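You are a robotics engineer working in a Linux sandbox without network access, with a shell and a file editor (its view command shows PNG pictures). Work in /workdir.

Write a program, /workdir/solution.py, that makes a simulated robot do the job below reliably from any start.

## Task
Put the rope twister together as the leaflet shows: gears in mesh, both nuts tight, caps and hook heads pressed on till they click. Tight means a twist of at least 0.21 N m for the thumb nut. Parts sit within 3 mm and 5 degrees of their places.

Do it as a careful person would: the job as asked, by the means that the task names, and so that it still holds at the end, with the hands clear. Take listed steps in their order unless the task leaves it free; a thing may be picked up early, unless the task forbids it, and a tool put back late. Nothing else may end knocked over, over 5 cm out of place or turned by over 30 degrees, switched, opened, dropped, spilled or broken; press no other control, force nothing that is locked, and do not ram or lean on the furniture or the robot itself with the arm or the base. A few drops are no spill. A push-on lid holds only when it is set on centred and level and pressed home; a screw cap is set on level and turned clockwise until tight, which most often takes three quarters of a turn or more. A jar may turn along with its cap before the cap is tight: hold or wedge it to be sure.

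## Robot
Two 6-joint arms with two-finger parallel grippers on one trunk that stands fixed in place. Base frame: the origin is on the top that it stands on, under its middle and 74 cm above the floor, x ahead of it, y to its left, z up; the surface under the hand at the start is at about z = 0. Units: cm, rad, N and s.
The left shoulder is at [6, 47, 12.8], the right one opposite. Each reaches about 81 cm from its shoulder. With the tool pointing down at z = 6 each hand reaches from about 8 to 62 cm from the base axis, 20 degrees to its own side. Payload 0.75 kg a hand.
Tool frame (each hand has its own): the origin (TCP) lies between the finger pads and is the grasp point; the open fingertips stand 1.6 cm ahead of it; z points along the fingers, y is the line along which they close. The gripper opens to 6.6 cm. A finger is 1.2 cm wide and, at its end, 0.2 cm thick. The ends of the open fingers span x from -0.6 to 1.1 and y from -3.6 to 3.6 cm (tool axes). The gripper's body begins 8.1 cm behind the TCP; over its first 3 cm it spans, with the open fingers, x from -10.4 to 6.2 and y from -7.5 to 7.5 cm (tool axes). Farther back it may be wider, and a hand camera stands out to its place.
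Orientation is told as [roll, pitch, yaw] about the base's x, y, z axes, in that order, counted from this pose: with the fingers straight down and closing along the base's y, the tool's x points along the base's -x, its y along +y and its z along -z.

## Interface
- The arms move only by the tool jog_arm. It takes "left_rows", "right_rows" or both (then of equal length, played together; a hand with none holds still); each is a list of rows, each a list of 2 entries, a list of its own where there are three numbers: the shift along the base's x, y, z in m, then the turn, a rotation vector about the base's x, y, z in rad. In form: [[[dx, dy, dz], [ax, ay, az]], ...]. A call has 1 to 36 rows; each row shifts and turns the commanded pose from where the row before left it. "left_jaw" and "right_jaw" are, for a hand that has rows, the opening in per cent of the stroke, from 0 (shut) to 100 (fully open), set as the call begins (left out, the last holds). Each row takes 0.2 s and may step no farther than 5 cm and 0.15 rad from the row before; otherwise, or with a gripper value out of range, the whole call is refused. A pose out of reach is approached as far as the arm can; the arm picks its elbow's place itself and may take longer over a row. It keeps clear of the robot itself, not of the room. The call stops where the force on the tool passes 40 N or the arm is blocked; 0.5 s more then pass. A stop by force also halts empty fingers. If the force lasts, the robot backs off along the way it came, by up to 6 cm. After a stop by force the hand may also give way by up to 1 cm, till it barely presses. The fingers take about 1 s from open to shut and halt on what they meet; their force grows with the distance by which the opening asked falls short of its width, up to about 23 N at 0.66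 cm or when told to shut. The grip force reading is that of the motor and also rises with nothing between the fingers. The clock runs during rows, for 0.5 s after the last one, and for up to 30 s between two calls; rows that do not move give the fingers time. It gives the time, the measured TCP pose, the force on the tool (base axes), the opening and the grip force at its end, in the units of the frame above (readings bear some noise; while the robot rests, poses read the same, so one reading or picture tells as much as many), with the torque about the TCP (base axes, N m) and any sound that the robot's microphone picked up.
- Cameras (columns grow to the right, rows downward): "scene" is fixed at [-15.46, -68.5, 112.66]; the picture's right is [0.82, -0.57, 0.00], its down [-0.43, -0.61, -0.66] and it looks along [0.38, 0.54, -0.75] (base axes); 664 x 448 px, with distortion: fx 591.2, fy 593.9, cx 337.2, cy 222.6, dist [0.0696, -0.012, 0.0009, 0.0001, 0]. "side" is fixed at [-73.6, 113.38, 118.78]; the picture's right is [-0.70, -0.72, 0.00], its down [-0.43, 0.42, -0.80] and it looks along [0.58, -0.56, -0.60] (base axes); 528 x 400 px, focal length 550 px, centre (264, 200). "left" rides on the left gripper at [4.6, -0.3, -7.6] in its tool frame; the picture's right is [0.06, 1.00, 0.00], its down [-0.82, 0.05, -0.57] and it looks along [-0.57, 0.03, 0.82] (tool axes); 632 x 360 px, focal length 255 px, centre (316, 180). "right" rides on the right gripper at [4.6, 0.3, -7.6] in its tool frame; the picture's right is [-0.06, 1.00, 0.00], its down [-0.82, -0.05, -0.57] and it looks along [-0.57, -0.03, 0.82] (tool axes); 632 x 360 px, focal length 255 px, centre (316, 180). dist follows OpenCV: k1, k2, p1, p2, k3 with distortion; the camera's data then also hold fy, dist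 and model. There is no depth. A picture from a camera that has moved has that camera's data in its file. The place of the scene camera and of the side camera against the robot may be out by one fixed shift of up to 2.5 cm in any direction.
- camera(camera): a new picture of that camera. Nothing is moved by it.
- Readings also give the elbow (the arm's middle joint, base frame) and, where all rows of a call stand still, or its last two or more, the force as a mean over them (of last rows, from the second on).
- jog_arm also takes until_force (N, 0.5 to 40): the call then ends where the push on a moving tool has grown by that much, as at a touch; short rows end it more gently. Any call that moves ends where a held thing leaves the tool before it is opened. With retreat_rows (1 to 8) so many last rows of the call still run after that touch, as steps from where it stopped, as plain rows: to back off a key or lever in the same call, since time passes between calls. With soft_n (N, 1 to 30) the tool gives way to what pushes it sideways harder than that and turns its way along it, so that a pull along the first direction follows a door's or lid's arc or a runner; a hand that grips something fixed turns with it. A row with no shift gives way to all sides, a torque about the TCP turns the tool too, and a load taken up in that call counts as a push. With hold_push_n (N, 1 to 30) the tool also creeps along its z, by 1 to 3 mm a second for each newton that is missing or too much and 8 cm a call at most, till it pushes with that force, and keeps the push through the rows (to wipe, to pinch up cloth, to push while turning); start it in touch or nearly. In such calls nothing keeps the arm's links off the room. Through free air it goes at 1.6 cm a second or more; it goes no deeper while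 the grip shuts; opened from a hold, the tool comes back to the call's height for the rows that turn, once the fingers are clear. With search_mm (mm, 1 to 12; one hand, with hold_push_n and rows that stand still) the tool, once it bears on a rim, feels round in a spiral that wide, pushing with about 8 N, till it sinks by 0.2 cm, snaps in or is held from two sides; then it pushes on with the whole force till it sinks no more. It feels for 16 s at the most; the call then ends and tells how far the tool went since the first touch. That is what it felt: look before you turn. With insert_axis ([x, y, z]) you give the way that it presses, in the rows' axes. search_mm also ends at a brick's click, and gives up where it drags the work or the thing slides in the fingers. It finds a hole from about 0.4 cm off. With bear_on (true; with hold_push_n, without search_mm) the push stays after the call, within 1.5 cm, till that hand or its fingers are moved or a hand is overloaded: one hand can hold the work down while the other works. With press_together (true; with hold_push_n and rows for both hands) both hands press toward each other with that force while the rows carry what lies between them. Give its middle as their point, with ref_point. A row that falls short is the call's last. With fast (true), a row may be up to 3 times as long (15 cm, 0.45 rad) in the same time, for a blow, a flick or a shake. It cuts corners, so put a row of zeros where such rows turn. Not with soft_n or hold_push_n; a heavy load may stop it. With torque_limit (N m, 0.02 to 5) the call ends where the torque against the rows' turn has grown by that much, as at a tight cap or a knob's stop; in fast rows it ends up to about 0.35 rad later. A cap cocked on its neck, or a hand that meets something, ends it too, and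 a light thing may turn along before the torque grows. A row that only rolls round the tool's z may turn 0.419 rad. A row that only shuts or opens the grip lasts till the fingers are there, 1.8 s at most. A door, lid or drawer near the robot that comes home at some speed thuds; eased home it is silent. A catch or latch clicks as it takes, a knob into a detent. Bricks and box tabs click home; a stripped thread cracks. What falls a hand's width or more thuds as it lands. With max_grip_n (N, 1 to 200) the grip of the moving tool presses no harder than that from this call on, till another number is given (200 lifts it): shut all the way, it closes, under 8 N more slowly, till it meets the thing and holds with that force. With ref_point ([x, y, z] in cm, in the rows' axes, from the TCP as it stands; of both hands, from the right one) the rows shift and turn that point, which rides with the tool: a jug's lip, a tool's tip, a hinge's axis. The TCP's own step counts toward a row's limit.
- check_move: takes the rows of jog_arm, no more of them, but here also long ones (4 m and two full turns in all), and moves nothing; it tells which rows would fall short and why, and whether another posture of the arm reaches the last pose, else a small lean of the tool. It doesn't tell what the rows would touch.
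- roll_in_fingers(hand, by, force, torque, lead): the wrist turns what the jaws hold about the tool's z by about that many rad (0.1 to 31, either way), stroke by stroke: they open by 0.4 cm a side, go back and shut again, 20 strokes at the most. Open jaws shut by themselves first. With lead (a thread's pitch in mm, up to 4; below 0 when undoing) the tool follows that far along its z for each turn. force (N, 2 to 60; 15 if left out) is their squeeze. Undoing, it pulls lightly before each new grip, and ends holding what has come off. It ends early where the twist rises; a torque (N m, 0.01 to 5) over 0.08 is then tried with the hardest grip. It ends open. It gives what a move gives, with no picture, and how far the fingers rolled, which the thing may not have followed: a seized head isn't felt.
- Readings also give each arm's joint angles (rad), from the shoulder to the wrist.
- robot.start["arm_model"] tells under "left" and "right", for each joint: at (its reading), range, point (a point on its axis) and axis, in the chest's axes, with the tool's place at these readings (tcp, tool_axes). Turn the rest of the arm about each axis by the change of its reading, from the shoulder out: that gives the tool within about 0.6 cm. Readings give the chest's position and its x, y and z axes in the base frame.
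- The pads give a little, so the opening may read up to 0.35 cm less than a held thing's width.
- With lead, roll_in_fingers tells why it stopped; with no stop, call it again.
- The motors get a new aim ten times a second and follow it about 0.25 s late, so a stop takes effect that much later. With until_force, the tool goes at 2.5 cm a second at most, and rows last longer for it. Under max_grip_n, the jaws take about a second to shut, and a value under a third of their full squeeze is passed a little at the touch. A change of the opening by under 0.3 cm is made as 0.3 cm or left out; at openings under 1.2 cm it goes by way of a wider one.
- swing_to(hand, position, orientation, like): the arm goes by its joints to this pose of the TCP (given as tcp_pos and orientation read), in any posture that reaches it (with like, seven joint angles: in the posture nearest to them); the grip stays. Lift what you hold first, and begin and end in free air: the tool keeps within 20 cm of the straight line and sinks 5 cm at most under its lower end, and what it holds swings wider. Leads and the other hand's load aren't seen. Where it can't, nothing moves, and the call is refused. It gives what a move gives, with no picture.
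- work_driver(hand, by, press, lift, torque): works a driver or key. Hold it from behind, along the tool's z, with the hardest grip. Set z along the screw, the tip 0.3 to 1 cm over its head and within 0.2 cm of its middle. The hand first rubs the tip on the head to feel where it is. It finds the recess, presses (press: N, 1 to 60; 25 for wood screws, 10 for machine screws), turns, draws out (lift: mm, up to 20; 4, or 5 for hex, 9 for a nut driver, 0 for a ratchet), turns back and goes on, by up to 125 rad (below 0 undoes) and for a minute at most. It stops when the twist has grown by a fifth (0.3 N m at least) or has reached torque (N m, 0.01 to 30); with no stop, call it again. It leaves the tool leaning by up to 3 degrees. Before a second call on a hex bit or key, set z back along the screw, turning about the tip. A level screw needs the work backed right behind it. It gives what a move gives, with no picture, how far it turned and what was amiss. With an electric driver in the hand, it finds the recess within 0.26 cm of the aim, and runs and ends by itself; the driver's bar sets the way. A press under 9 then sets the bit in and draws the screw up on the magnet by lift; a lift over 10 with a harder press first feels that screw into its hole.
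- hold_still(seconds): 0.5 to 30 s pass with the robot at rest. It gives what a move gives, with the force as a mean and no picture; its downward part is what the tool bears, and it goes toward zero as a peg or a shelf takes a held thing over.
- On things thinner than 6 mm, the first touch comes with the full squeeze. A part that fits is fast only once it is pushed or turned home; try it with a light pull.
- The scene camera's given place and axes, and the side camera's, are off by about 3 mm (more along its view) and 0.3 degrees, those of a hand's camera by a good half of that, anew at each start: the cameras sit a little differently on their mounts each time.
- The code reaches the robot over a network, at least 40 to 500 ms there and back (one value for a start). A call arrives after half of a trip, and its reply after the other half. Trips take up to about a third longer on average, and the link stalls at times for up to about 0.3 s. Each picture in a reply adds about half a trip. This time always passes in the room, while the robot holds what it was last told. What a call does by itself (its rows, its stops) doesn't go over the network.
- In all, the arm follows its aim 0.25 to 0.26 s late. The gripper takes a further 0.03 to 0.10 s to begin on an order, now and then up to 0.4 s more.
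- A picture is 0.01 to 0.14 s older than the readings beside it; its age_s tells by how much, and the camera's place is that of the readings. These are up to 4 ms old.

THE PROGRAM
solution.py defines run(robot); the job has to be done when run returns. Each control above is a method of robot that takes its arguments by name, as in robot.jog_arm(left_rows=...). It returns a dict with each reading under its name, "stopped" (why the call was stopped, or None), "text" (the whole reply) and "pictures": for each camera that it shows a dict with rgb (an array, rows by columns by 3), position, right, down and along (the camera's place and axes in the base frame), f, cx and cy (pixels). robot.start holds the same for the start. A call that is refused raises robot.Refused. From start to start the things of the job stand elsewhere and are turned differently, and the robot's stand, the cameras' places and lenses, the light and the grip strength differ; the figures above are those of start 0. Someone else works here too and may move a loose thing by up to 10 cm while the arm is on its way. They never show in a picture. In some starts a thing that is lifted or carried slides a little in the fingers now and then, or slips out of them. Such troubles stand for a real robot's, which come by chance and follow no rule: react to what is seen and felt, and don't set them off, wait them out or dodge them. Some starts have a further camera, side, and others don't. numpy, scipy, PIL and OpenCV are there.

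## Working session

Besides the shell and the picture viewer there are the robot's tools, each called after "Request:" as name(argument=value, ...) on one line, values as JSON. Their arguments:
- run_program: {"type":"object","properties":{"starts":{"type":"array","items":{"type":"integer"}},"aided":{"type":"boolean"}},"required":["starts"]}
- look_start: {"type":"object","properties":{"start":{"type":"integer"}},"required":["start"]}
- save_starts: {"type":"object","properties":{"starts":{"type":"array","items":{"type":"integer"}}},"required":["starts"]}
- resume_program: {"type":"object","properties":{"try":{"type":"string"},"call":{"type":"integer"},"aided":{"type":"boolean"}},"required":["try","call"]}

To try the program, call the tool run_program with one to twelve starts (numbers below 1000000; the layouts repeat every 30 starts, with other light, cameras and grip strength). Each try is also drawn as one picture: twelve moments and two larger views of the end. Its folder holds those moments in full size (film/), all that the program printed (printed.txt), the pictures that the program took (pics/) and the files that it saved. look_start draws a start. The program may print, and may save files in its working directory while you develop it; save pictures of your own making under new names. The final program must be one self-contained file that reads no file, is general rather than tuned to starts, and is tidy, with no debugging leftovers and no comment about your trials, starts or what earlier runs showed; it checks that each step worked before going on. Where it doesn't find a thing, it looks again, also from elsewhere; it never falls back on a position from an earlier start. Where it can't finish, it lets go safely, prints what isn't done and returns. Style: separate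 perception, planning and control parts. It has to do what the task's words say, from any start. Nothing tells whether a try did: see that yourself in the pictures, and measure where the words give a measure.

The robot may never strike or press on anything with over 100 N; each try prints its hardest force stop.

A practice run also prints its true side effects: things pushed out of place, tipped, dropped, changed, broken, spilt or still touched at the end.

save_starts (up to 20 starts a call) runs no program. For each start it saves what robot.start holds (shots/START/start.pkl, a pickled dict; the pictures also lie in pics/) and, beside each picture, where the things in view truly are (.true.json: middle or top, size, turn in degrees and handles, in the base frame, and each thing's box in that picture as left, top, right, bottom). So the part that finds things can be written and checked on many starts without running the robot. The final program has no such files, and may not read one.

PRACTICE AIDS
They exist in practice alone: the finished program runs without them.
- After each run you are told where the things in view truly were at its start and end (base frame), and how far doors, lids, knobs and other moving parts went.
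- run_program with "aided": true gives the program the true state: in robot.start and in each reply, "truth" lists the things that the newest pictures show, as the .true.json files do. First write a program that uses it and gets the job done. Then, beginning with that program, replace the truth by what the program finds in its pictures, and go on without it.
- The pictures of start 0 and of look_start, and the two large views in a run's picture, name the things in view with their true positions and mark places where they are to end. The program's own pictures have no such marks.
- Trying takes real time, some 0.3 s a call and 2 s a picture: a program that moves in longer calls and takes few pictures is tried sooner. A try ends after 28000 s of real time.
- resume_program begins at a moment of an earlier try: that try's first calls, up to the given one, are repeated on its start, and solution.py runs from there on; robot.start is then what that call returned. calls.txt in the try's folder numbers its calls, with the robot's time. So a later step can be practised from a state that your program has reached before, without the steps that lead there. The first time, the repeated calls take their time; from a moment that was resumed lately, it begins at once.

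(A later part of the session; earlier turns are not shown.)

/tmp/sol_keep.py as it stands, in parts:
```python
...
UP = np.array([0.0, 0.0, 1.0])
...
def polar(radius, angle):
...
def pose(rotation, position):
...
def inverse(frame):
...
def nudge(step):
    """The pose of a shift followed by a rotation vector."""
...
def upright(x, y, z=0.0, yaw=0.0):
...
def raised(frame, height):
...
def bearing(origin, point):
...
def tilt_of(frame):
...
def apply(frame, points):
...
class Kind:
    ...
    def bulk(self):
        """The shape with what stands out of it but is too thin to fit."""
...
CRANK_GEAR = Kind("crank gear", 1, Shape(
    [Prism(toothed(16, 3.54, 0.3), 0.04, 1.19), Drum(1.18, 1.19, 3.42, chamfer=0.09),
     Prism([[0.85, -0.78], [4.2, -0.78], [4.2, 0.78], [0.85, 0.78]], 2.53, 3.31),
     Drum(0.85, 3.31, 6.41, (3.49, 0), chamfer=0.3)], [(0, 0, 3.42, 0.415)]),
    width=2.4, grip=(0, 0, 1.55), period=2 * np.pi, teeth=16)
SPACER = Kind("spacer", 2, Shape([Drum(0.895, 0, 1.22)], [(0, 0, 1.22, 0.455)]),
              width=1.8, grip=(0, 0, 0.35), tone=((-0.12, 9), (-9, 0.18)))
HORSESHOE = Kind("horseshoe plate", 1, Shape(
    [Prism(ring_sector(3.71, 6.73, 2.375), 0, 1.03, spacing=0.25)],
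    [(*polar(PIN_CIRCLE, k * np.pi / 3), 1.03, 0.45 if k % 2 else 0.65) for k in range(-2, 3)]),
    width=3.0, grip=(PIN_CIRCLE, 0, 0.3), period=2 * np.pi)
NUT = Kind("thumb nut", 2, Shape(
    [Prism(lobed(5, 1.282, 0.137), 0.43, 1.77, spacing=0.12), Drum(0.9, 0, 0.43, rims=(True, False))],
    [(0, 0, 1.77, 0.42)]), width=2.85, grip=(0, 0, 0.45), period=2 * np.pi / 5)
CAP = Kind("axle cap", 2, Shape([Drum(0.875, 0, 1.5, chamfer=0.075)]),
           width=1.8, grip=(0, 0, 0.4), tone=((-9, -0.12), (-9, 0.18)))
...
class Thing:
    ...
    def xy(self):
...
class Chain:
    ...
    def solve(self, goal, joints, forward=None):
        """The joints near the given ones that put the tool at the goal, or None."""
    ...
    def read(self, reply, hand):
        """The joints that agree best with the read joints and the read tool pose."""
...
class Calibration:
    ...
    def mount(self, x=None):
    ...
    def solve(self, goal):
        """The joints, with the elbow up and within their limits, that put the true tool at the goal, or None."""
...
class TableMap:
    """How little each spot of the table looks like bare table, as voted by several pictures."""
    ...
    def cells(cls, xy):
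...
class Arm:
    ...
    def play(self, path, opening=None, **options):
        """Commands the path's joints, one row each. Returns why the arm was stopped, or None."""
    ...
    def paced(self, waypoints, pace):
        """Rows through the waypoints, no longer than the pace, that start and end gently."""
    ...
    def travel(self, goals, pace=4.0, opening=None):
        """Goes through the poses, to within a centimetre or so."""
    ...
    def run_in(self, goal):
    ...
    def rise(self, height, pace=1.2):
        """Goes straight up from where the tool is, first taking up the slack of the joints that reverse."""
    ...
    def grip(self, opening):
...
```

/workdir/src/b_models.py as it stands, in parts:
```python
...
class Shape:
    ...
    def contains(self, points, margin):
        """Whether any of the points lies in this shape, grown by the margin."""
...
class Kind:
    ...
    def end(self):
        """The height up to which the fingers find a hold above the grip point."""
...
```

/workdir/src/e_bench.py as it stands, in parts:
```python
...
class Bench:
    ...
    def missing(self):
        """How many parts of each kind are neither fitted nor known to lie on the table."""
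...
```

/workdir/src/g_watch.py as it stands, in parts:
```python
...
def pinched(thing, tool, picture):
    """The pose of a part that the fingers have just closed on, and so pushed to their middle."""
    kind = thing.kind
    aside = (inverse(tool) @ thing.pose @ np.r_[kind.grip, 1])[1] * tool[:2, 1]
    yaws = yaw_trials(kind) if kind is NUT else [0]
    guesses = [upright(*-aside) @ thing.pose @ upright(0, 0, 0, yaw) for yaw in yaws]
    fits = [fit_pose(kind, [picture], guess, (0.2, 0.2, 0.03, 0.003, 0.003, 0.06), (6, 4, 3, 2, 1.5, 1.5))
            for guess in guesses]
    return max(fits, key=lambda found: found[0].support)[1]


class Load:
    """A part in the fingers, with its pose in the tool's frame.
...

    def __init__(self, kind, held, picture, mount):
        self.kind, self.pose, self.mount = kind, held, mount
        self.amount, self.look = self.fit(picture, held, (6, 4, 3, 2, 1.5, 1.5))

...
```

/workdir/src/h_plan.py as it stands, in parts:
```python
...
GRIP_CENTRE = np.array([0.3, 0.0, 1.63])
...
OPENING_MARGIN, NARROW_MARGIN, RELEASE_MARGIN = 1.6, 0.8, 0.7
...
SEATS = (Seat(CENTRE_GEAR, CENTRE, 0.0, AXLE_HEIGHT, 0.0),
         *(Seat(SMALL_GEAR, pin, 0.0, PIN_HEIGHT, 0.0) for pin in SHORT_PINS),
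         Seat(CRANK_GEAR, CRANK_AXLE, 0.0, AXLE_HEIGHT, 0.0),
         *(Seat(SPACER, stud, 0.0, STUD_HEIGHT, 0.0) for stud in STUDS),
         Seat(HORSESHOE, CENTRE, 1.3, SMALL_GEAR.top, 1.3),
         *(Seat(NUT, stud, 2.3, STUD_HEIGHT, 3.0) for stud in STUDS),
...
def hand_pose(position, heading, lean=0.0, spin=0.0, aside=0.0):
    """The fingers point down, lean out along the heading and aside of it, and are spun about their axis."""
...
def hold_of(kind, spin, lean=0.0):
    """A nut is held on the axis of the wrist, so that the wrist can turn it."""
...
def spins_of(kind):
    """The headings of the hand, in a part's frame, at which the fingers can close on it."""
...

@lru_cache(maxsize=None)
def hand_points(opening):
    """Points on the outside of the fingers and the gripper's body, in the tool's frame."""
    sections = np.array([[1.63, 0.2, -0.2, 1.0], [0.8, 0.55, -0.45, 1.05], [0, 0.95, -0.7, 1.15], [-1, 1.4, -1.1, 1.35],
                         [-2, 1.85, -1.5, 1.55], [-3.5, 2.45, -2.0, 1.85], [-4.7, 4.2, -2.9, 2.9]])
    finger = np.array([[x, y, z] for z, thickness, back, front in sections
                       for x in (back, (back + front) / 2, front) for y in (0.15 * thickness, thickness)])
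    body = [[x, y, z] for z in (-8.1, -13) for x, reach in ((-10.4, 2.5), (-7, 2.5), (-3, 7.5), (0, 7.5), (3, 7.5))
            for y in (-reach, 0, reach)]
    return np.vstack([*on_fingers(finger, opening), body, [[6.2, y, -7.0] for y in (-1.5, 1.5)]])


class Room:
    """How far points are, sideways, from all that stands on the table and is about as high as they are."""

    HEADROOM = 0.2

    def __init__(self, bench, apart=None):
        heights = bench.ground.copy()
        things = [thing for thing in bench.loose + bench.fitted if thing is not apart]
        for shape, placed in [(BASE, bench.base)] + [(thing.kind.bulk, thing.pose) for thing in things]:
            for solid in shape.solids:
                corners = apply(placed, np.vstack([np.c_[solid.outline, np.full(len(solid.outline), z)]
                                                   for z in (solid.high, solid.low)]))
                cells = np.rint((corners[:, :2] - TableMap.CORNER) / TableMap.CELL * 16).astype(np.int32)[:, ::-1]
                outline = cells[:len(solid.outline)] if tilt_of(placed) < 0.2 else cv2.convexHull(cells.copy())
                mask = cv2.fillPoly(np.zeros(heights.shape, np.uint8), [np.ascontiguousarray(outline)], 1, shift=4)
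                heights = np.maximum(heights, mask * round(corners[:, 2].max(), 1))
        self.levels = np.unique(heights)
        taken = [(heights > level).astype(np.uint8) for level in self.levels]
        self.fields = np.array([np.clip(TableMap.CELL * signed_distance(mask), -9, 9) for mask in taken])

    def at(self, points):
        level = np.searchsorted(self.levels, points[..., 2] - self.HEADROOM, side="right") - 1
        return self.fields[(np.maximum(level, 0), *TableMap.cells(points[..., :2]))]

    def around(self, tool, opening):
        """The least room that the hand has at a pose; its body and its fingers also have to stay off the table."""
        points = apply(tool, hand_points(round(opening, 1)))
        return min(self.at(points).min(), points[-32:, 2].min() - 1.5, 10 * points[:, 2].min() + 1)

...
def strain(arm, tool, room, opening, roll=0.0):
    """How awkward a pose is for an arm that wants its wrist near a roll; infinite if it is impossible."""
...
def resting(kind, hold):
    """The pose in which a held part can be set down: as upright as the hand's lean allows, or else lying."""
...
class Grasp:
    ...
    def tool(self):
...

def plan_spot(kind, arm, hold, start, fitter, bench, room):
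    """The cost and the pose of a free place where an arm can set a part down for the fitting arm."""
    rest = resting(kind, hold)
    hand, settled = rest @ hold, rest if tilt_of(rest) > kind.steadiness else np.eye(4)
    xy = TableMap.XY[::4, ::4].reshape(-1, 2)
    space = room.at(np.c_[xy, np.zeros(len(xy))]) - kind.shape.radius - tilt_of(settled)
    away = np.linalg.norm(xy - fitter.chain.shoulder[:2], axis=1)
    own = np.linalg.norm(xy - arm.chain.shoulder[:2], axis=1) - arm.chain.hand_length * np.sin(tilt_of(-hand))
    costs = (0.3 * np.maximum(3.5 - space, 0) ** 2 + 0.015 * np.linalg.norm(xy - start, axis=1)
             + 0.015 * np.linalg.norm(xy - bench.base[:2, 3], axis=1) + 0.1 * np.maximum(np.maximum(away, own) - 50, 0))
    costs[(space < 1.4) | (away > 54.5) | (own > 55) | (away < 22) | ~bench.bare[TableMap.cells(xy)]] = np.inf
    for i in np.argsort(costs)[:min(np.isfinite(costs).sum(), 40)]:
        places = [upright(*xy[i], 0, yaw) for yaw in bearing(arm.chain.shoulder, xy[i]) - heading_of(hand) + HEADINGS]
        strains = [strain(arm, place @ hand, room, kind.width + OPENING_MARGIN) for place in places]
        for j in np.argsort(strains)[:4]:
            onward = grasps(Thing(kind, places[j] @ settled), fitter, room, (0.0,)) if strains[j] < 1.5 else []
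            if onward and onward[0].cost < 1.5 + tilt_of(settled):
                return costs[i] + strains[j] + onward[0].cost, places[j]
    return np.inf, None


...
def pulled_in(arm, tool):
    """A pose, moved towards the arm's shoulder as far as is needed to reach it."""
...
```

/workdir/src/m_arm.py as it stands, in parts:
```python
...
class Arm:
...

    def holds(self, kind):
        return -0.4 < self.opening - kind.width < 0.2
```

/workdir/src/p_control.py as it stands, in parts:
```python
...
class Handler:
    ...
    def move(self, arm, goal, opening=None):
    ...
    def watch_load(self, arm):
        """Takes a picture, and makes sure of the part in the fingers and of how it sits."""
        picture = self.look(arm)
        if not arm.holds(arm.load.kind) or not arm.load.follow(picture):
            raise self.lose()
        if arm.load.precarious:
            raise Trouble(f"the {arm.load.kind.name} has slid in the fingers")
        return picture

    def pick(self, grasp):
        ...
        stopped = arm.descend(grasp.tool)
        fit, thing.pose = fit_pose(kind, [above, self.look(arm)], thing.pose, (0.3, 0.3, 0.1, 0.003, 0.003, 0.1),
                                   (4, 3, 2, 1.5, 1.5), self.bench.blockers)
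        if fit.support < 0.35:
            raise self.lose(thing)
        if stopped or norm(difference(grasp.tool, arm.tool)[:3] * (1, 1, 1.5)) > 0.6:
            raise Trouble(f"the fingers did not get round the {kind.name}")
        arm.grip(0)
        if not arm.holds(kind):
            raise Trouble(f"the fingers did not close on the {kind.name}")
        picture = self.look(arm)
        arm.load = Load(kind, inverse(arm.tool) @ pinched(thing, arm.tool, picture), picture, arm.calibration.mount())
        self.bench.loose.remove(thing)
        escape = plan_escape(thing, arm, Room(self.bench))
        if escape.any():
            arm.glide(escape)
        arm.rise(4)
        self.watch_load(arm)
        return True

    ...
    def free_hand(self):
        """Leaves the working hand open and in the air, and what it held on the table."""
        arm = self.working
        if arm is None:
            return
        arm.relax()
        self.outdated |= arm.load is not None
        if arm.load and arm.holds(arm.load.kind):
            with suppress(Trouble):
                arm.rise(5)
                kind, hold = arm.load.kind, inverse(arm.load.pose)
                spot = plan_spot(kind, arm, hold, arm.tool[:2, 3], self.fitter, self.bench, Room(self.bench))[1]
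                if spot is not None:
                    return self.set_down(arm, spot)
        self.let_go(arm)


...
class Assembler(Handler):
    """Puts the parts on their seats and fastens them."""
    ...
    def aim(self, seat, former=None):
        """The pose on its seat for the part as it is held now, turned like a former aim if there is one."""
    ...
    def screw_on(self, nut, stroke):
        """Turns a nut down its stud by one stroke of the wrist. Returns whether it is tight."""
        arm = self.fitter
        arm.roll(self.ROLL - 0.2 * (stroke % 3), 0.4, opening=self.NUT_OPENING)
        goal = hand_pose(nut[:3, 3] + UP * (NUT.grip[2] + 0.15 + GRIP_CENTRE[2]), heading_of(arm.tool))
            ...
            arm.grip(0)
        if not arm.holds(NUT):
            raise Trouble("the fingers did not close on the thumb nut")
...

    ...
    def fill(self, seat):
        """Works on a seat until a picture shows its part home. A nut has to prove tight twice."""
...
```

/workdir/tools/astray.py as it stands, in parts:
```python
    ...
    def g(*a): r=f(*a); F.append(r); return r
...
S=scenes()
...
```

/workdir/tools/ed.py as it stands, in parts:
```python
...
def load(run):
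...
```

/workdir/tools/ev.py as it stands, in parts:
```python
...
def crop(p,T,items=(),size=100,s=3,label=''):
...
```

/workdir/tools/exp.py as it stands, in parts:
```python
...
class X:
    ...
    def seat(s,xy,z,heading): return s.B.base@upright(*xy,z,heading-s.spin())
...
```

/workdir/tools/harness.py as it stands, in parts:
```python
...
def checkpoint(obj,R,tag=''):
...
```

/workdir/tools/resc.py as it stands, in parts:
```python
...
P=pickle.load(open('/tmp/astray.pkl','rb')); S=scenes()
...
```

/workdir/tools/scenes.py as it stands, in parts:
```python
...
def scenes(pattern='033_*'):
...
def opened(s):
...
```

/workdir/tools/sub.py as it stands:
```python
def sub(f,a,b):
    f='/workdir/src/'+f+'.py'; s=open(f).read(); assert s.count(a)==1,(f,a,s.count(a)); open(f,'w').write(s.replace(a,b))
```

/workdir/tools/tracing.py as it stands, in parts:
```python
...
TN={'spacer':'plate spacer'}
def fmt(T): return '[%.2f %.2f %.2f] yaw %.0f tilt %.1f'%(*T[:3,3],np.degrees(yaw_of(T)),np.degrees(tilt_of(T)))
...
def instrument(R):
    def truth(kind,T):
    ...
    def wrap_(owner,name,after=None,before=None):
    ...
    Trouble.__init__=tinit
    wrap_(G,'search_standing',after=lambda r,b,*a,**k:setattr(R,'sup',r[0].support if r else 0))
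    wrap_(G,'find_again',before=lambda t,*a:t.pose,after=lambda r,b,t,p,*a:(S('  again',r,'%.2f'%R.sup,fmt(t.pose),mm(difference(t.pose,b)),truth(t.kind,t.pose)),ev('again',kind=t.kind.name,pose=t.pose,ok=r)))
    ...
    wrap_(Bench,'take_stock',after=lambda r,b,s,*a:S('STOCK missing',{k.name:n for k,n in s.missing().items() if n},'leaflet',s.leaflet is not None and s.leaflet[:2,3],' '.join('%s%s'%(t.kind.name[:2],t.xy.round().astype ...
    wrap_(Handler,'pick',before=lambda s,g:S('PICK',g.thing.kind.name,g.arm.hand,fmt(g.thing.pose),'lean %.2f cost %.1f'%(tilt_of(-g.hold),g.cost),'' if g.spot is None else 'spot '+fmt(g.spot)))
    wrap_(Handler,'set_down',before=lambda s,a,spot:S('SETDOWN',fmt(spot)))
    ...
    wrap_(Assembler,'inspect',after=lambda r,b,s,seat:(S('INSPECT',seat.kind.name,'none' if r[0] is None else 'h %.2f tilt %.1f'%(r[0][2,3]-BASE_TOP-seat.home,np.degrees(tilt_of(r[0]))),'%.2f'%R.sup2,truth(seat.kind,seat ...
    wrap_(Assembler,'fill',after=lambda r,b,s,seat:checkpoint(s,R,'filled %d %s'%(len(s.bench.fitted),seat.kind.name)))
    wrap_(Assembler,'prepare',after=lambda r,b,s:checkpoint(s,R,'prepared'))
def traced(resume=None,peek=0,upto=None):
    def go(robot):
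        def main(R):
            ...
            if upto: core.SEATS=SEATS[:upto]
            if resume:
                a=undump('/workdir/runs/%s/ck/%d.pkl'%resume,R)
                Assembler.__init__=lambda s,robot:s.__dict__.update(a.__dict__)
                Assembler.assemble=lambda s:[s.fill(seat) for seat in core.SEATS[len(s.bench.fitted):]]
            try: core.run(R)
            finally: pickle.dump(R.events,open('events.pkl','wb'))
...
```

```bash
cd /workdir; (nohup python3 tools/astray.py > /tmp/astray.txt 2>&1 &) ; python3 - <<'EOF'
s=open('/workdir/tools/tracing.py').read()
s=s.replace("'search_standing'","'search_near'")
s=s.replace("""lambda s,g:S('PICK',g.thing.kind.name,g.arm.hand,fmt(g.thing.pose),'lean %.2f cost %.1f'%(tilt_of(-g.hold),g.cost)""","""lambda s,g:S('PICK',g.thing.kind.name,g.arm.hand,fmt(g.thing.pose),'lean %.2f wt %.2f op %.1f cost %.1f'%(tilt_of(-g.hold),tilt_of(-g.tool),g.opening-g.thing.kind.width,g.cost)""")
s=s.replace("""    wrap_(Assembler,'fill',""","""    wrap_(StraySearch,'find',after=lambda r,b,s,k,*a:S('  find',k.name,'%.1f %.2f'%r[:2],fmt(r[2].pose),truth(k,r[2].pose)))
    wrap_(Handler,'examine',before=lambda s,xy:S('EXAMINE',xy.round(1)))
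    wrap_(Handler,'search',before=lambda s:(checkpoint(s,R,'search'),S('SEARCH')),after=lambda r,b,s:S('SEARCHED missing',[k.name for k in s.bench.missing()],'strays',[(t.kind.name,fmt(t.pose)) for t in s.bench.loose if not t.stands],'outdated',s.outdated))
    wrap_(Bench,'strange_spots',after=lambda r,b,s:S('  strange',' '.join('%s%s'%(xy.round().astype(int),'*'*int(s.backdrop[TableMap.cells(xy)])) for xy in r[:8])))
    wrap_(G,'shows_on_pin',after=lambda r,b,k,*a:S('  on pin',k.name,r))
    wrap_(Assembler,'fill',""")
s=s.replace("def traced(resume=None,peek=0,upto=None):","""def sabotage(R,count):
    start=int(os.getcwd().split('start')[-1]); rng=np.random.default_rng(start); S=R.say
    plan={SEATS[i]:rng.choice(['over','over','tipped','carry']) for i in rng.choice(len(core.SEATS),count,replace=False)}
    S('SABOTAGE',[(SEATS.index(k),str(v)) for k,v in plan.items()]); aim=Assembler.aim
    def aim2(a,seat,former=None):
        target=aim(a,seat,former); how=former is None and plan.pop(seat,None); arm=a.fitter
        if how=='over':
            goal=upright(*polar(rng.uniform(.2,2.5),rng.uniform(0,7)),seat.entry-seat.home+rng.uniform(1,3.6))@target@inverse(arm.load.pose)
            a.move(arm,raised(goal,1)); arm.run_in(goal); arm.grip(arm.opening+.5)
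        elif how:
            arm.rise(rng.uniform(2,4)); d=polar(10,bearing(arm.tool[:2,3],(24,24))+rng.normal(0,.5))
            with suppress(Trouble):
                if how=='tipped': arm.travel([arm.tool@nudge(np.r_[0,0,0,0,rng.choice([-.6,.6]),0])])
            arm.play(arm.paced([arm.solve(pulled_in(arm,upright(*d,3)@arm.tool))],4.0),arm.opening+.5)
        if how:
            arm.rise(3); arm.grip(0); R.camera(camera='scene'); S('DROP',how,seat.kind.name,[(t['centre'],t.get('tilt')) for t in R.truth or [] if t['name']==TN.get(seat.kind.name,seat.kind.name)])
        return target
    Assembler.aim=aim2
def traced(resume=None,peek=0,upto=None,drops=0):""")
s=s.replace("""            if resume:
""","""            if drops: sabotage(R,drops)
            if resume:
""")
s=s.replace("""                Assembler.assemble=lambda s:[s.fill(seat) for seat in core.SEATS[len(s.bench.fitted):]]
""","""                Assembler.prepare=lambda s:None
""")
open('/workdir/tools/tracing.py','w').write(s)
EOF
sleep 575; cat /tmp/astray.txt | cut -c1-150 | tail -5
```

```text
19 table axle cap true [15.7, -3.1, 0.8] 180 (6s) -> ('axle cap', array([16.5, -3.2,  1. ]), 177) | thu 4.2 0.30 | axl 10.5 0.79 | hoo 6.1 0.50
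20 base axle cap true [36.0, 21.8, 3.9] 90 (25s) -> ('axle cap', array([35.6, 22.4,  4. ]), 89) | axl 2.8 0.23
21 table hook head true [43.4, -3.5, 1.0] 90 (8s) -> ('hook head', array([43.3, -2.9,  1.2]), 89) | axl 3.0 0.26 | hoo 10.2 0.51
22 base hook head true [34.4, 16.4, 4.0] 92 (28s) -> ('hook head', array([33.2, 15.6,  4. ]), 90) | hoo 7.4 0.40
23 base small gear true [31.2, 10.0, 4.3] 23 (36s) -> ('small gear', array([31.1,  9.7,  4.4]), 23) | sma 15.1 0.54
```

```bash
sleep 330; cat /tmp/astray.txt | tail -11; pgrep -f astray.py
```

```text
16 base thumb nut true [32.1, 18.1, 5.0] 0 (30s) -> ('thumb nut', array([32.9, 18.2,  5.1]), 1) | thu 12.0 0.56
17 table hook head true [9.5, 32.5, 1.0] 90 (3s) -> ('hook head', array([10.1, 32.5,  1.1]), 89) | thu 3.7 0.36 | hoo 8.7 0.68
18 table hook head true [26.7, 31.6, 1.0] 90 (6s) -> ('hook head', array([27.3, 31.7,  1.1]), 91) | thu 4.0 0.29 | hoo 11.6 0.64
19 table axle cap true [15.7, -3.1, 0.8] 180 (6s) -> ('axle cap', array([16.5, -3.2,  1. ]), 177) | thu 4.2 0.30 | axl 10.5 0.79 | hoo 6.1 0.50
20 base axle cap true [36.0, 21.8, 3.9] 90 (25s) -> ('axle cap', array([35.6, 22.4,  4. ]), 89) | axl 2.8 0.23
21 table hook head true [43.4, -3.5, 1.0] 90 (8s) -> ('hook head', array([43.3, -2.9,  1.2]), 89) | axl 3.0 0.26 | hoo 10.2 0.51
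22 base hook head true [34.4, 16.4, 4.0] 92 (28s) -> ('hook head', array([33.2, 15.6,  4. ]), 90) | hoo 7.4 0.40
23 base small gear true [31.2, 10.0, 4.3] 23 (36s) -> ('small gear', array([31.1,  9.7,  4.4]), 23) | sma 15.1 0.54
24 table axle cap true [10.7, -20.5, 0.8] 180 (48s) -> ('axle cap', array([ 10.2, -20.7,   1. ]), 179) | sma 0.9 0.07 | cra 0.4 0.03 | thu 4.6 0.30 | axl 10.5 0.72
25 table spacer true [17.9, 39.4, 0.7] 180 (23s) -> ('spacer', array([18.2, 39.2,  0.6]), 0) | sma 0.9 0.09 | cra 1.8 0.13 | spa 8.5 0.80 | thu 2.6 0.24 | axl 8.3 0.79
26 table spacer true [21.3, 27.4, 0.7] 180 (32s) -> ('spacer', array([21.4, 27.2,  0.6]), 0) | sma 0.8 0.07 | cra 0.7 0.05 | spa 10.3 0.78 | thu 4.2 0.30 | axl 9.1 0.72
```

```bash
cd /workdir; timeout 550 python3 tools/resc.py
```

```text
0 base centre gear [31.5 16.5  5.9] tilt 52: | l c2.1 op+1.6 wt0.38 lam0.52 rest0.00[18. 28.] (1s)
1 table spacer [25.7 29.8  0.6] tilt 0: (0s)
2 base small gear [33.8 17.4  5.1] tilt 0: | l c1.4 op+1.6 wt0.00 lam0.00 rest0.00[30. 28.] (1s)
3 base crank gear [35.  12.9  7.6] tilt 36: | l c1.9 op+1.6 wt0.10 lam0.52 rest0.00[19.  5.] (2s)
4 table thumb nut [16.7 10.5  1. ] tilt 179: | l c8.5 op+1.6 wt0.77 lam2.36 rest1.73[18. 11.] | l c2.9 op+1.6 wt0.52 lam1.05 rest0.29[21. 11.] (160s)
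5 table hook head [28.3 31.4  1.2] tilt 88: | l c2.8 op+1.6 wt0.51 lam1.05 rest0.29[30. 29.] (1s)
6 base spacer [36.8 15.1  3.4] tilt 29: | l c2.9 op+1.6 wt0.43 lam0.13 rest0.00[39. 26.] (1s)
7 table hook head [47.4 -9.1  1.2] tilt 88: | r c7.4 op+1.6 wt0.19 lam1.70 rest1.57[15.  5.] | l c2.9 op+1.6 wt0.52 lam1.05 rest0.29[15.  4.] (4s)
8 table hook head [34.9 35.8  1.1] tilt 91: | l c4.6 op+1.6 wt0.63 lam1.05 rest0.29[38. 27.] (0s)
9 base horseshoe plate [30.  17.7  6.4] tilt 9: | l c4.2 op+1.6 wt0.10 lam0.13 rest0.00[12. 25.] (1s)
10 table hook head [ 32.6 -18.    1.2] tilt 89: | r c3.1 op+1.6 wt0.52 lam1.05 rest0.29[29.  3.] (0s)
11 table axle cap [44.2 -0.7  1. ] tilt 91: | l c9.2 op+0.8 wt0.68 lam0.92 rest0.29[42. 14.] (2s)
12 base horseshoe plate [36.3 14.2  5.2] tilt 22: | l c2.6 op+1.6 wt0.38 lam0.00 rest0.00[33. 33.] (1s)
13 table hook head [14.9 10.   2. ] tilt 0: (0s)
14 base thumb nut [36.1 16.5  4.5] tilt 59: | l c5.2 op+1.6 wt0.78 lam0.26 rest0.00[35. 28.] (0s)
15 table hook head [11.6 24.   1. ] tilt 91: | l c3.2 op+1.6 wt0.55 lam1.05 rest0.29[19. 20.] (0s)
16 base thumb nut [32.9 18.2  5.1] tilt 1: | l c2.7 op+1.6 wt0.13 lam0.13 rest0.00[22. 17.] (0s)
17 table hook head [10.1 32.5  1.1] tilt 89: | l c12.7 op+0.8 wt0.84 lam2.36 rest1.60[21. 26.] | l c3.4 op+1.6 wt0.65 lam0.92 rest0.29[22. 25.] (2s)
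18 table hook head [27.3 31.7  1.1] tilt 91: | l c2.9 op+1.6 wt0.55 lam1.05 rest0.29[30. 30.] (0s)
19 table axle cap [16.5 -3.2  1. ] tilt 177: | r c9.4 op+1.6 wt0.60 lam2.49 rest1.73[21.  1.] | l c3.8 op+1.6 wt0.65 lam0.92 rest0.29[22.  2.] (194s)
20 base axle cap [35.6 22.4  4. ] tilt 89: NONE (1s)
21 table hook head [43.3 -2.9  1.2] tilt 89: | r c7.2 op+1.6 wt0.19 lam1.70 rest1.57[25.  2.] | l c3.5 op+1.6 wt0.65 lam0.92 rest0.29[25.  2.] (25s)
22 base hook head [33.2 15.6  4. ] tilt 90: | l c13.3 op+0.8 wt0.35 lam1.83 rest1.57[19. 18.] | l c3.7 op+1.6 wt0.58 lam1.05 rest0.29[20. 17.] (1s)
23 base small gear [31.1  9.7  4.4] tilt 23: | l c1.6 op+1.6 wt0.39 lam0.00 rest0.00[21. 12.] (1s)
24 table axle cap [ 10.2 -20.7   1. ] tilt 179: | r c10.2 op+1.6 wt0.77 lam2.36 rest1.73[20. -1.] | l c3.8 op+1.6 wt0.65 lam0.92 rest0.29[22.  0.] (175s)
25 table spacer [18.2 39.2  0.6] tilt 0: (0s)
26 table spacer [21.4 27.2  0.6] tilt 0: (0s)
```

```bash
cd /workdir; cat > /tmp/e4.py <<'EOF'
import sys; sys.path.insert(0,'/workdir/tools')
from sub import sub
sub('h_plan','''def resting(kind, hold):
    """The pose in which a held part can be set down: as upright as the hand's lean allows, or else lying."""
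    tilt = max(tilt_of(-hold) - (0.63 if hold[2, 0] > 0.3 else 0.76), 0)
    if tilt > kind.steadiness:
        tilt = max(tilt, np.pi / 2)
''','''def resting(kind, hold, released=False):
    """The pose in which a held part can be set down: as upright as the hand's lean allows, or else on its side.

    Released, it settles onto its foot or its side."""
    tilt = max(tilt_of(-hold) - (0.63 if hold[2, 0] > 0.3 else 0.76), 0)
    settled = np.pi / 2 * (tilt > kind.steadiness)
    tilt = settled if released else max(tilt, settled)
''')
sub('h_plan','''    rest = resting(kind, hold)
    hand, settled = rest @ hold, rest if tilt_of(rest) > kind.steadiness else np.eye(4)
''','''    hand, settled = resting(kind, hold) @ hold, resting(kind, hold, released=True)
''')
EOF
python3 /tmp/e4.py; timeout 550 python3 tools/resc.py 4 19 21 24; python3 - <<'EOF'
import sys; sys.path.insert(0,'/workdir/tools')
from scenes import *
S=scenes(); P=pickle.load(open('/tmp/astray.pkl','rb')); s=S[20]; a,pics=opened(s)
cv2.imwrite('/tmp/v.png',np.hstack([crop(p,P[20],[(CAP.shape,P[20])],size=120,s=3) for p in pics[:4]]))
EOF
```

```text
4 table thumb nut [16.7 10.5  1. ] tilt 179: | l c8.1 op+1.6 wt0.53 lam2.62 rest1.86[18. 11.] | l c2.8 op+1.6 wt0.52 lam1.05 rest0.29[19. 12.] (2s)
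19 table axle cap [16.5 -3.2  1. ] tilt 177: | r c8.8 op+1.6 wt0.60 lam2.49 rest1.73[21.  1.] | l c3.8 op+1.6 wt0.65 lam0.92 rest0.29[22.  2.] (4s)
21 table hook head [43.3 -2.9  1.2] tilt 89: | r c7.2 op+1.6 wt0.19 lam1.70 rest1.57[25.  2.] | l c3.5 op+1.6 wt0.65 lam0.92 rest0.29[25.  2.] (28s)
24 table axle cap [ 10.2 -20.7   1. ] tilt 179: | r c9.2 op+1.6 wt0.54 lam2.62 rest1.86[21.  0.] | l c3.5 op+1.6 wt0.52 lam1.05 rest0.29[21.  0.] (6s)
```

View /tmp/v.png

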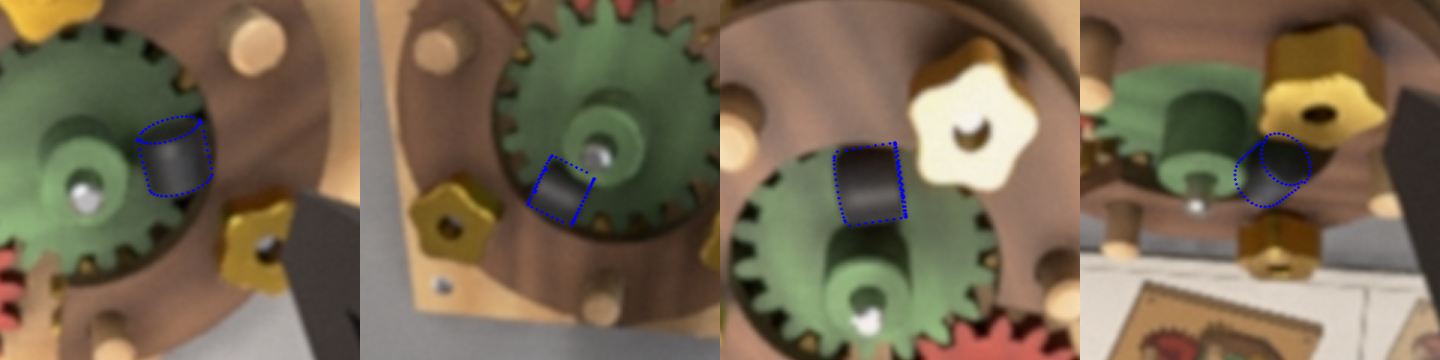

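```bash
cd /workdir; cat > /tmp/e5.py <<'EOF'
import sys; sys.path.insert(0,'/workdir/tools')
from sub import sub
s=open('/workdir/src/h_plan.py').read()
a=s.index('@lru_cache(maxsize=None)\ndef pinches'); b=s.index('def plan_spot')
s=s[:a]+'''@lru_cache(maxsize=None)
def pinches(kind):
    """Holds, with their widths and costs, for a part in any posture: across its waist, or end to end."""
    waist = np.r_[kind.grip[:2], (kind.grip[2] + kind.end) / 2 - 0.15]
    holds = [(upright(0, 0, 0, along) @ hand_pose(waist, spin, lean), depth, kind.width, abs(along) + 0.5 * abs(lean))
             for along, spin, lean, depth in product((0, 0.4, -0.4, 0.8, -0.8) if kind is HORSESHOE else (0,),
                                                     HEADINGS if kind is CRANK_GEAR else spins_of(kind),
                                                     np.arange(-21, 22) * np.pi / 24, (0.3, 0.7))]
    if kind in (SPACER, NUT, CAP):
        holds += [(hand_pose(UP * kind.end / 2, spin, aside=aside), 0.3, kind.end, 1.0)
                  for spin in HEADINGS for aside in (-np.pi / 2, np.pi / 2)]
    found = []
    for middle, depth, width, cost in holds:
        hold = middle @ upright(*(UP * depth - GRIP_CENTRE))
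        rest = resting(kind, hold)
        if tilt_of(rest) < 2 and apply(rest @ hold, hand_points(width))[:, 2].min() > 0.1:
            found.append((hold, width, cost + 2 * tilt_of(rest) + 0.7 - depth))
    return found


@dataclass(eq=False)
class Grasp:
    """A way to pick a part up. With a spot, the part is only brought there, to be picked up again."""
    thing: Thing
    arm: "Arm"
    hold: np.ndarray
    width: float
    opening: float
    cost: float
    spot: np.ndarray = None

    @property
    def tool(self):
        return self.thing.pose @ self.hold

    @property
    def depth(self):
        """How far the fingers come down from a little above the part."""
        return self.thing.top + 1.0 - apply(self.tool, hand_points(self.opening))[:, 2].min()

    @property
    def grazes(self):
        """Whether the hand would meet the part on its way down."""
        points = apply(self.tool, hand_points(self.opening)) + np.arange(0, self.depth, 0.4)[:, None, None] * UP
        return self.thing.kind.bulk.contains(apply(inverse(self.thing.pose), points.reshape(-1, 3)), 0.1)


def holds_for(thing, leans):
    """The holds that suit a part as it lies, with their widths and costs."""
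    kind = thing.kind
    if thing.stands:
        return [(hold_of(kind, spin, lean), kind.width,
                 abs(lean) + 0.3 * (lean < 0) + 2.0 * (kind is CRANK_GEAR and np.cos(spin) < 0))
                for lean in leans for spin in spins_of(kind)]
    return [(hold, width, cost + 0.5 * tilt) for hold, width, cost in pinches(kind)
            if (tilt := tilt_of(-thing.pose @ hold)) < 0.85]


def grasps(thing, arm, room, leans):
    """The ways in which an arm can pick a part up, best first; the fingers open less only where they have to."""
    found = []
    for hold, width, cost in holds_for(thing, leans):
        for margin, risk in ((OPENING_MARGIN, 0.0), (NARROW_MARGIN, 2.5)):
            grasp = Grasp(thing, arm, hold, width, width + margin, cost + risk)
            grasp.cost += strain(arm, grasp.tool, room, grasp.opening)
            if np.isfinite(grasp.cost) and (thing.stands or not grasp.grazes):
                found.append(grasp)
                break
    return sorted(found, key=lambda grasp: grasp.cost)


'''+s[b:]
open('/workdir/src/h_plan.py','w').write(s)
sub('m_arm','''    def holds(self, kind):
        return -0.4 < self.opening - kind.width < 0.2''','''    def holds(self, width):
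        return -0.4 < self.opening - width < 0.2''')
sub('g_watch','''    def __init__(self, kind, held, picture, mount):
        self.kind, self.pose, self.mount = kind, held, mount''','''    def __init__(self, kind, width, held, picture, mount):
        self.kind, self.width, self.pose, self.mount = kind, width, held, mount''')
sub('p_control','if not arm.holds(arm.load.kind) or','if not arm.holds(arm.load.width) or')
sub('p_control','if arm.load and arm.holds(arm.load.kind):','if arm.load and arm.holds(arm.load.width):')
sub('p_control','if not arm.holds(kind):','if not arm.holds(grasp.width):')
sub('p_control','if not arm.holds(NUT):','if not arm.holds(NUT.width):')
sub('p_control','''        arm.load = Load(kind, inverse(arm.tool) @ pinched(thing, arm.tool, picture), picture, arm.calibration.mount())
''','''        held = inverse(arm.tool) @ pinched(thing, arm.tool, picture)
        arm.load = Load(kind, grasp.width, held, picture, arm.calibration.mount())
''')
sub('g_watch','''    aside = (inverse(tool) @ thing.pose @ np.r_[kind.grip, 1])[1] * tool[:2, 1]''','''    aside = apply(inverse(tool) @ thing.pose, [*kind.grip[:2], kind.end / 2])[1] * tool[:2, 1]''')
EOF
python3 /tmp/e5.py; timeout 550 python3 tools/resc.py 20 11 21 17 22 6
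```

```text
20 base axle cap [35.6 22.4  4. ] tilt 89: NONE (1s)
11 table axle cap [44.2 -0.7  1. ] tilt 91: | r c9.1 op+1.3 wt0.45 lam1.57 rest1.57[23.  0.] | r c3.2 op+1.6 wt0.52 lam1.05 rest0.29[24.  1.] (3s)
21 table hook head [43.3 -2.9  1.2] tilt 89: | r c7.2 op+1.6 wt0.19 lam1.70 rest1.57[25.  2.] | l c3.5 op+1.6 wt0.65 lam0.92 rest0.29[25.  2.] (31s)
17 table hook head [10.1 32.5  1.1] tilt 89: | l c12.7 op+0.8 wt0.84 lam2.36 rest1.60[21. 26.] | l c3.4 op+1.6 wt0.65 lam0.92 rest0.29[22. 25.] (3s)
22 base hook head [33.2 15.6  4. ] tilt 90: | l c13.3 op+0.8 wt0.35 lam1.83 rest1.57[19. 18.] | l c3.7 op+1.6 wt0.58 lam1.05 rest0.29[20. 17.] (2s)
6 base spacer [36.8 15.1  3.4] tilt 29: | l c2.9 op+1.6 wt0.43 lam0.13 rest0.00[39. 26.] (1s)
```

```bash
cd /workdir; python3 - <<'EOF'
import sys; sys.path.insert(0,'/workdir/tools')
from sub import sub
sub('h_plan','''aside=aside), 0.3, kind.end, 1.0)
                  for spin in HEADINGS for aside in (-np.pi / 2, np.pi / 2)]''','''aside=aside), depth, kind.end, 1.0)
                  for spin, aside, depth in product(HEADINGS, (-np.pi / 2, np.pi / 2), (0.3, -0.35))]''')
EOF
timeout 550 python3 tools/resc.py 20 11; python3 - <<'EOF'
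import sys; sys.path.insert(0,'/workdir/tools')
from scenes import *
S=scenes(); P=pickle.load(open('/tmp/astray.pkl','rb')); s=S[20]; a,pics=opened(s); b=a.bench
th=Thing(CAP,P[20]); room=Room(b)
L=[(room.around(th.pose@h,w+.8),w,tilt_of(-th.pose@h),apply(th.pose@h,GRIP_CENTRE).round(1)) for h,w,c in holds_for(th,0)]
for l in sorted(L,key=lambda l:-l[0])[:6]: print(l)
print([(t.kind.name,t.xy.round(1)) for t in b.fitted])
EOF
```

```text
20 base axle cap [35.6 22.4  4. ] tilt 89: | l c11.5 op+1.3 wt0.46 lam1.57 rest1.57[35. 35.] | l c3.2 op+1.6 wt0.52 lam1.05 rest0.29[35. 34.] (2s)
11 table axle cap [44.2 -0.7  1. ] tilt 91: | r c9.1 op+1.3 wt0.45 lam1.57 rest1.57[23.  0.] | r c3.2 op+1.6 wt0.52 lam1.05 rest0.29[24.  1.] (4s)
(np.float32(-0.25), 1.5, 0.20075243758225786, array([35.6, 22.3,  4.3]))
(np.float32(-0.25), 1.5, 0.46231634398026256, array([35.7, 22.5,  3.7]))
(np.float32(-0.25), 1.5, 0.46231634398026256, array([35.5, 22.2,  4.3]))
(np.float32(-0.25), 1.5, 0.20075243758225844, array([35.6, 22.3,  4.3]))
(np.float32(-0.35), 1.5, 0.46231634398026233, array([35.7, 22.5,  3.7]))
(np.float32(-0.35), 1.5, 0.46231634398026233, array([35.5, 22.2,  4.3]))
[('centre gear', array([34.1, 20.3])), ('small gear', array([38.7, 17.8])), ('small gear', array([34.1, 25.5])), ('small gear', array([29.7, 17.7])), ('crank gear', array([34.2, 13.5])), ('spacer', array([38.6, 23. ])), ('spacer', array([29.6, 22.9])), ('horseshoe plate', array([34.1, 20.3])), ('thumb nut', array([38.6, 23. ])), ('thumb nut', array([29.6, 22.9]))]
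```

```bash
cd /workdir; cat > solution.py <<'EOF'
import sys; sys.path.insert(0,'/workdir/tools')
from tracing import traced
run=traced(drops=4)
EOF
cp solution.py /tmp/stub.py; python3 -c "import solution"
```

```text
(no output)
```

Request:
run_program(starts=[100,101,102,103], aided=true)

```text
start 100: the program ran to its end; ended at 5758 s after 2447 calls; force stops 3, the hardest at 48 N; side effects: none; picture: runs/035_start100/film.png
truly, at the start (base frame, cm): centre gear middle [37.3, 32.8, 1.7], turned 131.0 degrees; crank gear middle [13.8, -11.7, 3.2], turned -30.0 degrees; horseshoe plate middle [37.0, 47.3, 0.5], turned -1.0 degrees; small gear middle [9.9, 17.5, 2.0], turned 112.0 degrees; small gear middle [24.1, -5.6, 2.0], turned -55.0 degrees; small gear middle [15.1, 8.9, 2.0], turned -107.0 degrees; plate spacer middle [13.3, 26.6, 0.7], turned -108.0 degrees; plate spacer middle [18.9, 43.7, 0.7], turned -125.0 degrees; hook head middle [17.3, 15.5, 2.1], turned 120.0 degrees; hook head middle [36.1, -0.6, 2.1], turned -174.0 degrees; hook head middle [24.9, -14.0, 2.1], turned 140.0 degrees; thumb nut middle [44.9, -15.3, 0.9], turned -42.0 degrees; axle cap middle [32.2, -14.0, 0.8], turned -133.0 degrees; thumb nut middle [37.2, -6.2, 0.9], turned -27.0 degrees; axle cap middle [38.7, 4.9, 0.8], turned -120.0 degrees; dowel blank middle [42.0, -47.7, 2.8], turned -90.0 degrees
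truly, at the end (base frame, cm): centre gear middle [29.5, 19.8, 3.5], turned 61.0 degrees; crank gear middle [29.5, 12.6, 5.0], turned -91.0 degrees; horseshoe plate middle [29.5, 20.6, 3.6], turned -90.0 degrees; small gear middle [34.0, 17.1, 3.8], turned 140.0 degrees; small gear middle [25.0, 17.1, 3.8], turned 164.0 degrees; small gear middle [29.5, 24.9, 3.8], turned -90.0 degrees; plate spacer middle [34.0, 22.3, 2.4], turned 176.0 degrees; hook head middle [29.5, 24.9, 6.6], turned -35.0 degrees; hook head middle [34.0, 17.1, 6.6], turned -1.0 degrees; hook head middle [25.0, 17.1, 6.6], turned 122.0 degrees; thumb nut middle [25.0, 22.4, 5.0], turned 61.0 degrees; axle cap middle [29.5, 19.7, 6.1], turned -148.0 degrees; thumb nut middle [34.0, 22.4, 5.0], turned 104.0 degrees; axle cap middle [29.5, 12.9, 6.1], turned 132.0 degrees; guide bridge middle [26.5, -25.8, 1.1], turned -90.0 degrees; grooved backer middle [39.5, -26.0, 1.5], turned -90.0 degrees

start 101: the program ran to its end; ended at 3193 s after 1664 calls; force stops 0; side effects: none; picture: runs/035_start101/film.png
truly, at the start (base frame, cm): centre gear middle [25.3, 39.6, 1.7], turned -53.0 degrees; crank gear middle [44.4, 28.5, 3.2], turned 67.0 degrees; horseshoe plate middle [49.6, 46.7, 0.5], turned 107.0 degrees; small gear middle [32.1, -20.9, 2.0], turned 96.0 degrees; small gear middle [21.0, -10.4, 2.0], turned -178.0 degrees; small gear middle [46.2, -12.4, 2.0], turned -111.0 degrees; plate spacer middle [8.4, 34.7, 0.7], turned 69.0 degrees; plate spacer middle [47.6, 13.9, 0.7], turned 173.0 degrees; hook head middle [17.1, 16.5, 2.1], turned -1.0 degrees; hook head middle [15.0, 9.7, 2.1], turned -168.0 degrees; hook head middle [16.3, -0.8, 2.1],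 turned -24.0 degrees; thumb nut middle [21.0, 5.4, 0.9], turned -56.0 degrees; axle cap middle [46.9, -17.3, 0.8], turned -87.0 degrees; thumb nut middle [48.2, -5.2, 0.9], turned 151.0 degrees; axle cap middle [58.1, -14.1, 0.8], turned -113.0 degrees; guide bridge middle [31.5, -30.8, 1.1], turned -90.0 degrees
truly, at the end (base frame, cm): centre gear middle [34.5, 14.8, 3.5], turned -106.0 degrees; crank gear middle [34.5, 7.6, 5.0], turned -82.0 degrees; horseshoe plate middle [34.5, 15.6, 3.6], turned -90.0 degrees; small gear middle [34.5, 19.9, 3.8], turned 145.0 degrees; small gear middle [39.0, 12.1, 3.8], turned -148.0 degrees; small gear middle [30.0, 12.1, 3.8], turned -90.0 degrees; plate spacer middle [30.0, 17.4, 2.4], turned 116.0 degrees; plate spacer middle [39.0, 17.3, 2.4], turned 68.0 degrees; hook head middle [30.0, 12.2, 6.6], turned 166.0 degrees; hook head middle [39.0, 12.1, 6.6], turned 77.0 degrees; hook head middle [34.5, 20.0, 6.6], turned -14.0 degrees; thumb nut middle [39.0, 17.4, 5.0], turned 101.0 degrees; axle cap middle [34.5, 14.8, 6.1], turned -87.0 degrees; thumb nut middle [30.0, 17.4, 5.0], turned 62.0 degrees; axle cap middle [34.5, 8.0, 6.1], turned 35.0 degrees; guide bridge middle [31.5, -30.8, 1.1], turned -90.0 degrees

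start 102: the program ran to its end; ended at 2392 s after 1285 calls; force stops 0; side effects: none; picture: runs/035_start102/film.png
truly, at the start (base frame, cm): centre gear middle [20.3, 8.9, 1.7], turned -37.0 degrees; crank gear middle [25.1, -5.1, 3.2], turned 173.0 degrees; horseshoe plate middle [37.3, 39.2, 0.5], turned -126.0 degrees; small gear middle [51.6, -21.1, 2.0], turned 135.0 degrees; small gear middle [43.8, -4.8, 2.0], turned -154.0 degrees; small gear middle [46.8, 25.7, 2.0], turned -123.0 degrees; plate spacer middle [20.0, 21.9, 0.7], turned -61.0 degrees; plate spacer middle [36.8, 26.4, 0.7], turned 143.0 degrees; hook head middle [12.7, 28.7, 2.1], turned 107.0 degrees; hook head middle [46.0, 14.7, 2.1], turned -101.0 degrees; hook head middle [15.7, 20.2, 2.1], turned -112.0 degrees; thumb nut middle [29.1, -13.3, 0.9], turned -172.0 degrees; axle cap middle [47.7, 2.3, 0.8], turned -104.0 degrees; thumb nut middle [16.2, -7.5, 0.9], turned -42.0 degrees; axle cap middle [40.8, -22.3, 0.8], turned -166.0 degrees; guide bridge middle [31.5, -30.7, 1.1], turned -90.0 degrees
truly, at the end (base frame, cm): centre gear middle [34.5, 14.8, 3.5], turned -25.0 degrees; crank gear middle [34.5, 7.6, 5.0], turned -84.0 degrees; horseshoe plate middle [34.4, 15.7, 3.6], turned -90.0 degrees; small gear middle [30.0, 12.2, 3.8], turned -144.0 degrees; small gear middle [34.5, 20.0, 3.8], turned 11.0 degrees; small gear middle [39.0, 12.2, 3.8], turned -109.0 degrees; plate spacer middle [30.1, 17.3, 2.4], turned -61.0 degrees; plate spacer middle [39.0, 17.4, 2.4], turned 2.0 degrees; hook head middle [34.5, 20.0, 6.6], turned 180.0 degrees; hook head middle [30.0, 12.2, 6.6], turned 134.0 degrees; hook head middle [39.0, 12.2, 6.6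], turned -112.0 degrees; thumb nut middle [30.0, 17.4, 5.0], turned -81.0 degrees; axle cap middle [34.5, 8.0, 6.1], turned -73.0 degrees; thumb nut middle [39.0, 17.4, 5.0], turned -39.0 degrees; axle cap middle [34.5, 14.8, 6.1], turned -137.0 degrees; guide bridge middle [31.5, -30.7, 1.1], turned -90.0 degrees

start 103: the program ran to its end; ended at 3609 s after 1419 calls; force stops 0; side effects: none; picture: runs/035_start103/film.png
truly, at the start (base frame, cm): centre gear middle [19.5, 27.6, 1.7], turned 6.0 degrees; crank gear middle [24.0, -6.0, 3.2], turned -6.0 degrees; horseshoe plate middle [41.7, 33.8, 0.5], turned -88.0 degrees; small gear middle [36.7, -17.2, 2.0], turned 44.0 degrees; small gear middle [44.9, -0.2, 2.0], turned 18.0 degrees; small gear middle [35.8, -4.9, 2.0], turned -139.0 degrees; plate spacer middle [45.5, 5.3, 0.7], turned 98.0 degrees; plate spacer middle [21.1, 15.6, 0.7], turned 167.0 degrees; hook head middle [26.6, 43.0, 2.1], turned -57.0 degrees; hook head middle [9.3, 32.4, 2.1], turned -151.0 degrees; hook head middle [30.0, 31.2, 2.1], turned 92.0 degrees; thumb nut middle [20.4, -14.5, 0.9], turned 1.0 degrees; axle cap middle [15.8, 1.6, 0.8], turned 82.0 degrees; thumb nut middle [44.4, -15.8, 0.9], turned 38.0 degrees; axle cap middle [14.3, 20.8, 0.8], turned 5.0 degrees; dowel blank middle [47.0, -52.7, 2.8], turned -90.0 degrees
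truly, at the end (base frame, cm): centre gear middle [34.5, 14.8, 3.5], turned 17.0 degrees; crank gear middle [34.5, 7.6, 5.0], turned -90.0 degrees; horseshoe plate middle [34.4, 15.7, 3.6], turned -90.0 degrees; small gear middle [34.5, 19.9, 3.8], turned 96.0 degrees; small gear middle [30.0, 12.2, 3.8], turned 37.0 degrees; small gear middle [39.0, 12.1, 3.8], turned -157.0 degrees; plate spacer middle [29.9, 17.4, 2.4], turned -172.0 degrees; plate spacer middle [39.0, 17.4, 2.4], turned -107.0 degrees; hook head middle [30.0, 12.1, 6.6], turned -90.0 degrees; hook head middle [34.5, 19.9, 6.6], turned 101.0 degrees; hook head middle [39.0, 12.2, 6.6], turned 0.0 degrees; thumb nut middle [39.0, 17.3, 5.0], turned 176.0 degrees; axle cap middle [34.5, 14.8, 6.1], turned 67.0 degrees; thumb nut middle [30.0, 17.3, 5.0], turned 163.0 degrees; axle cap middle [34.5, 7.9, 6.1], turned 18.0 degrees; guide bridge middle [31.5, -30.8, 1.1], turned -90.0 degrees
```

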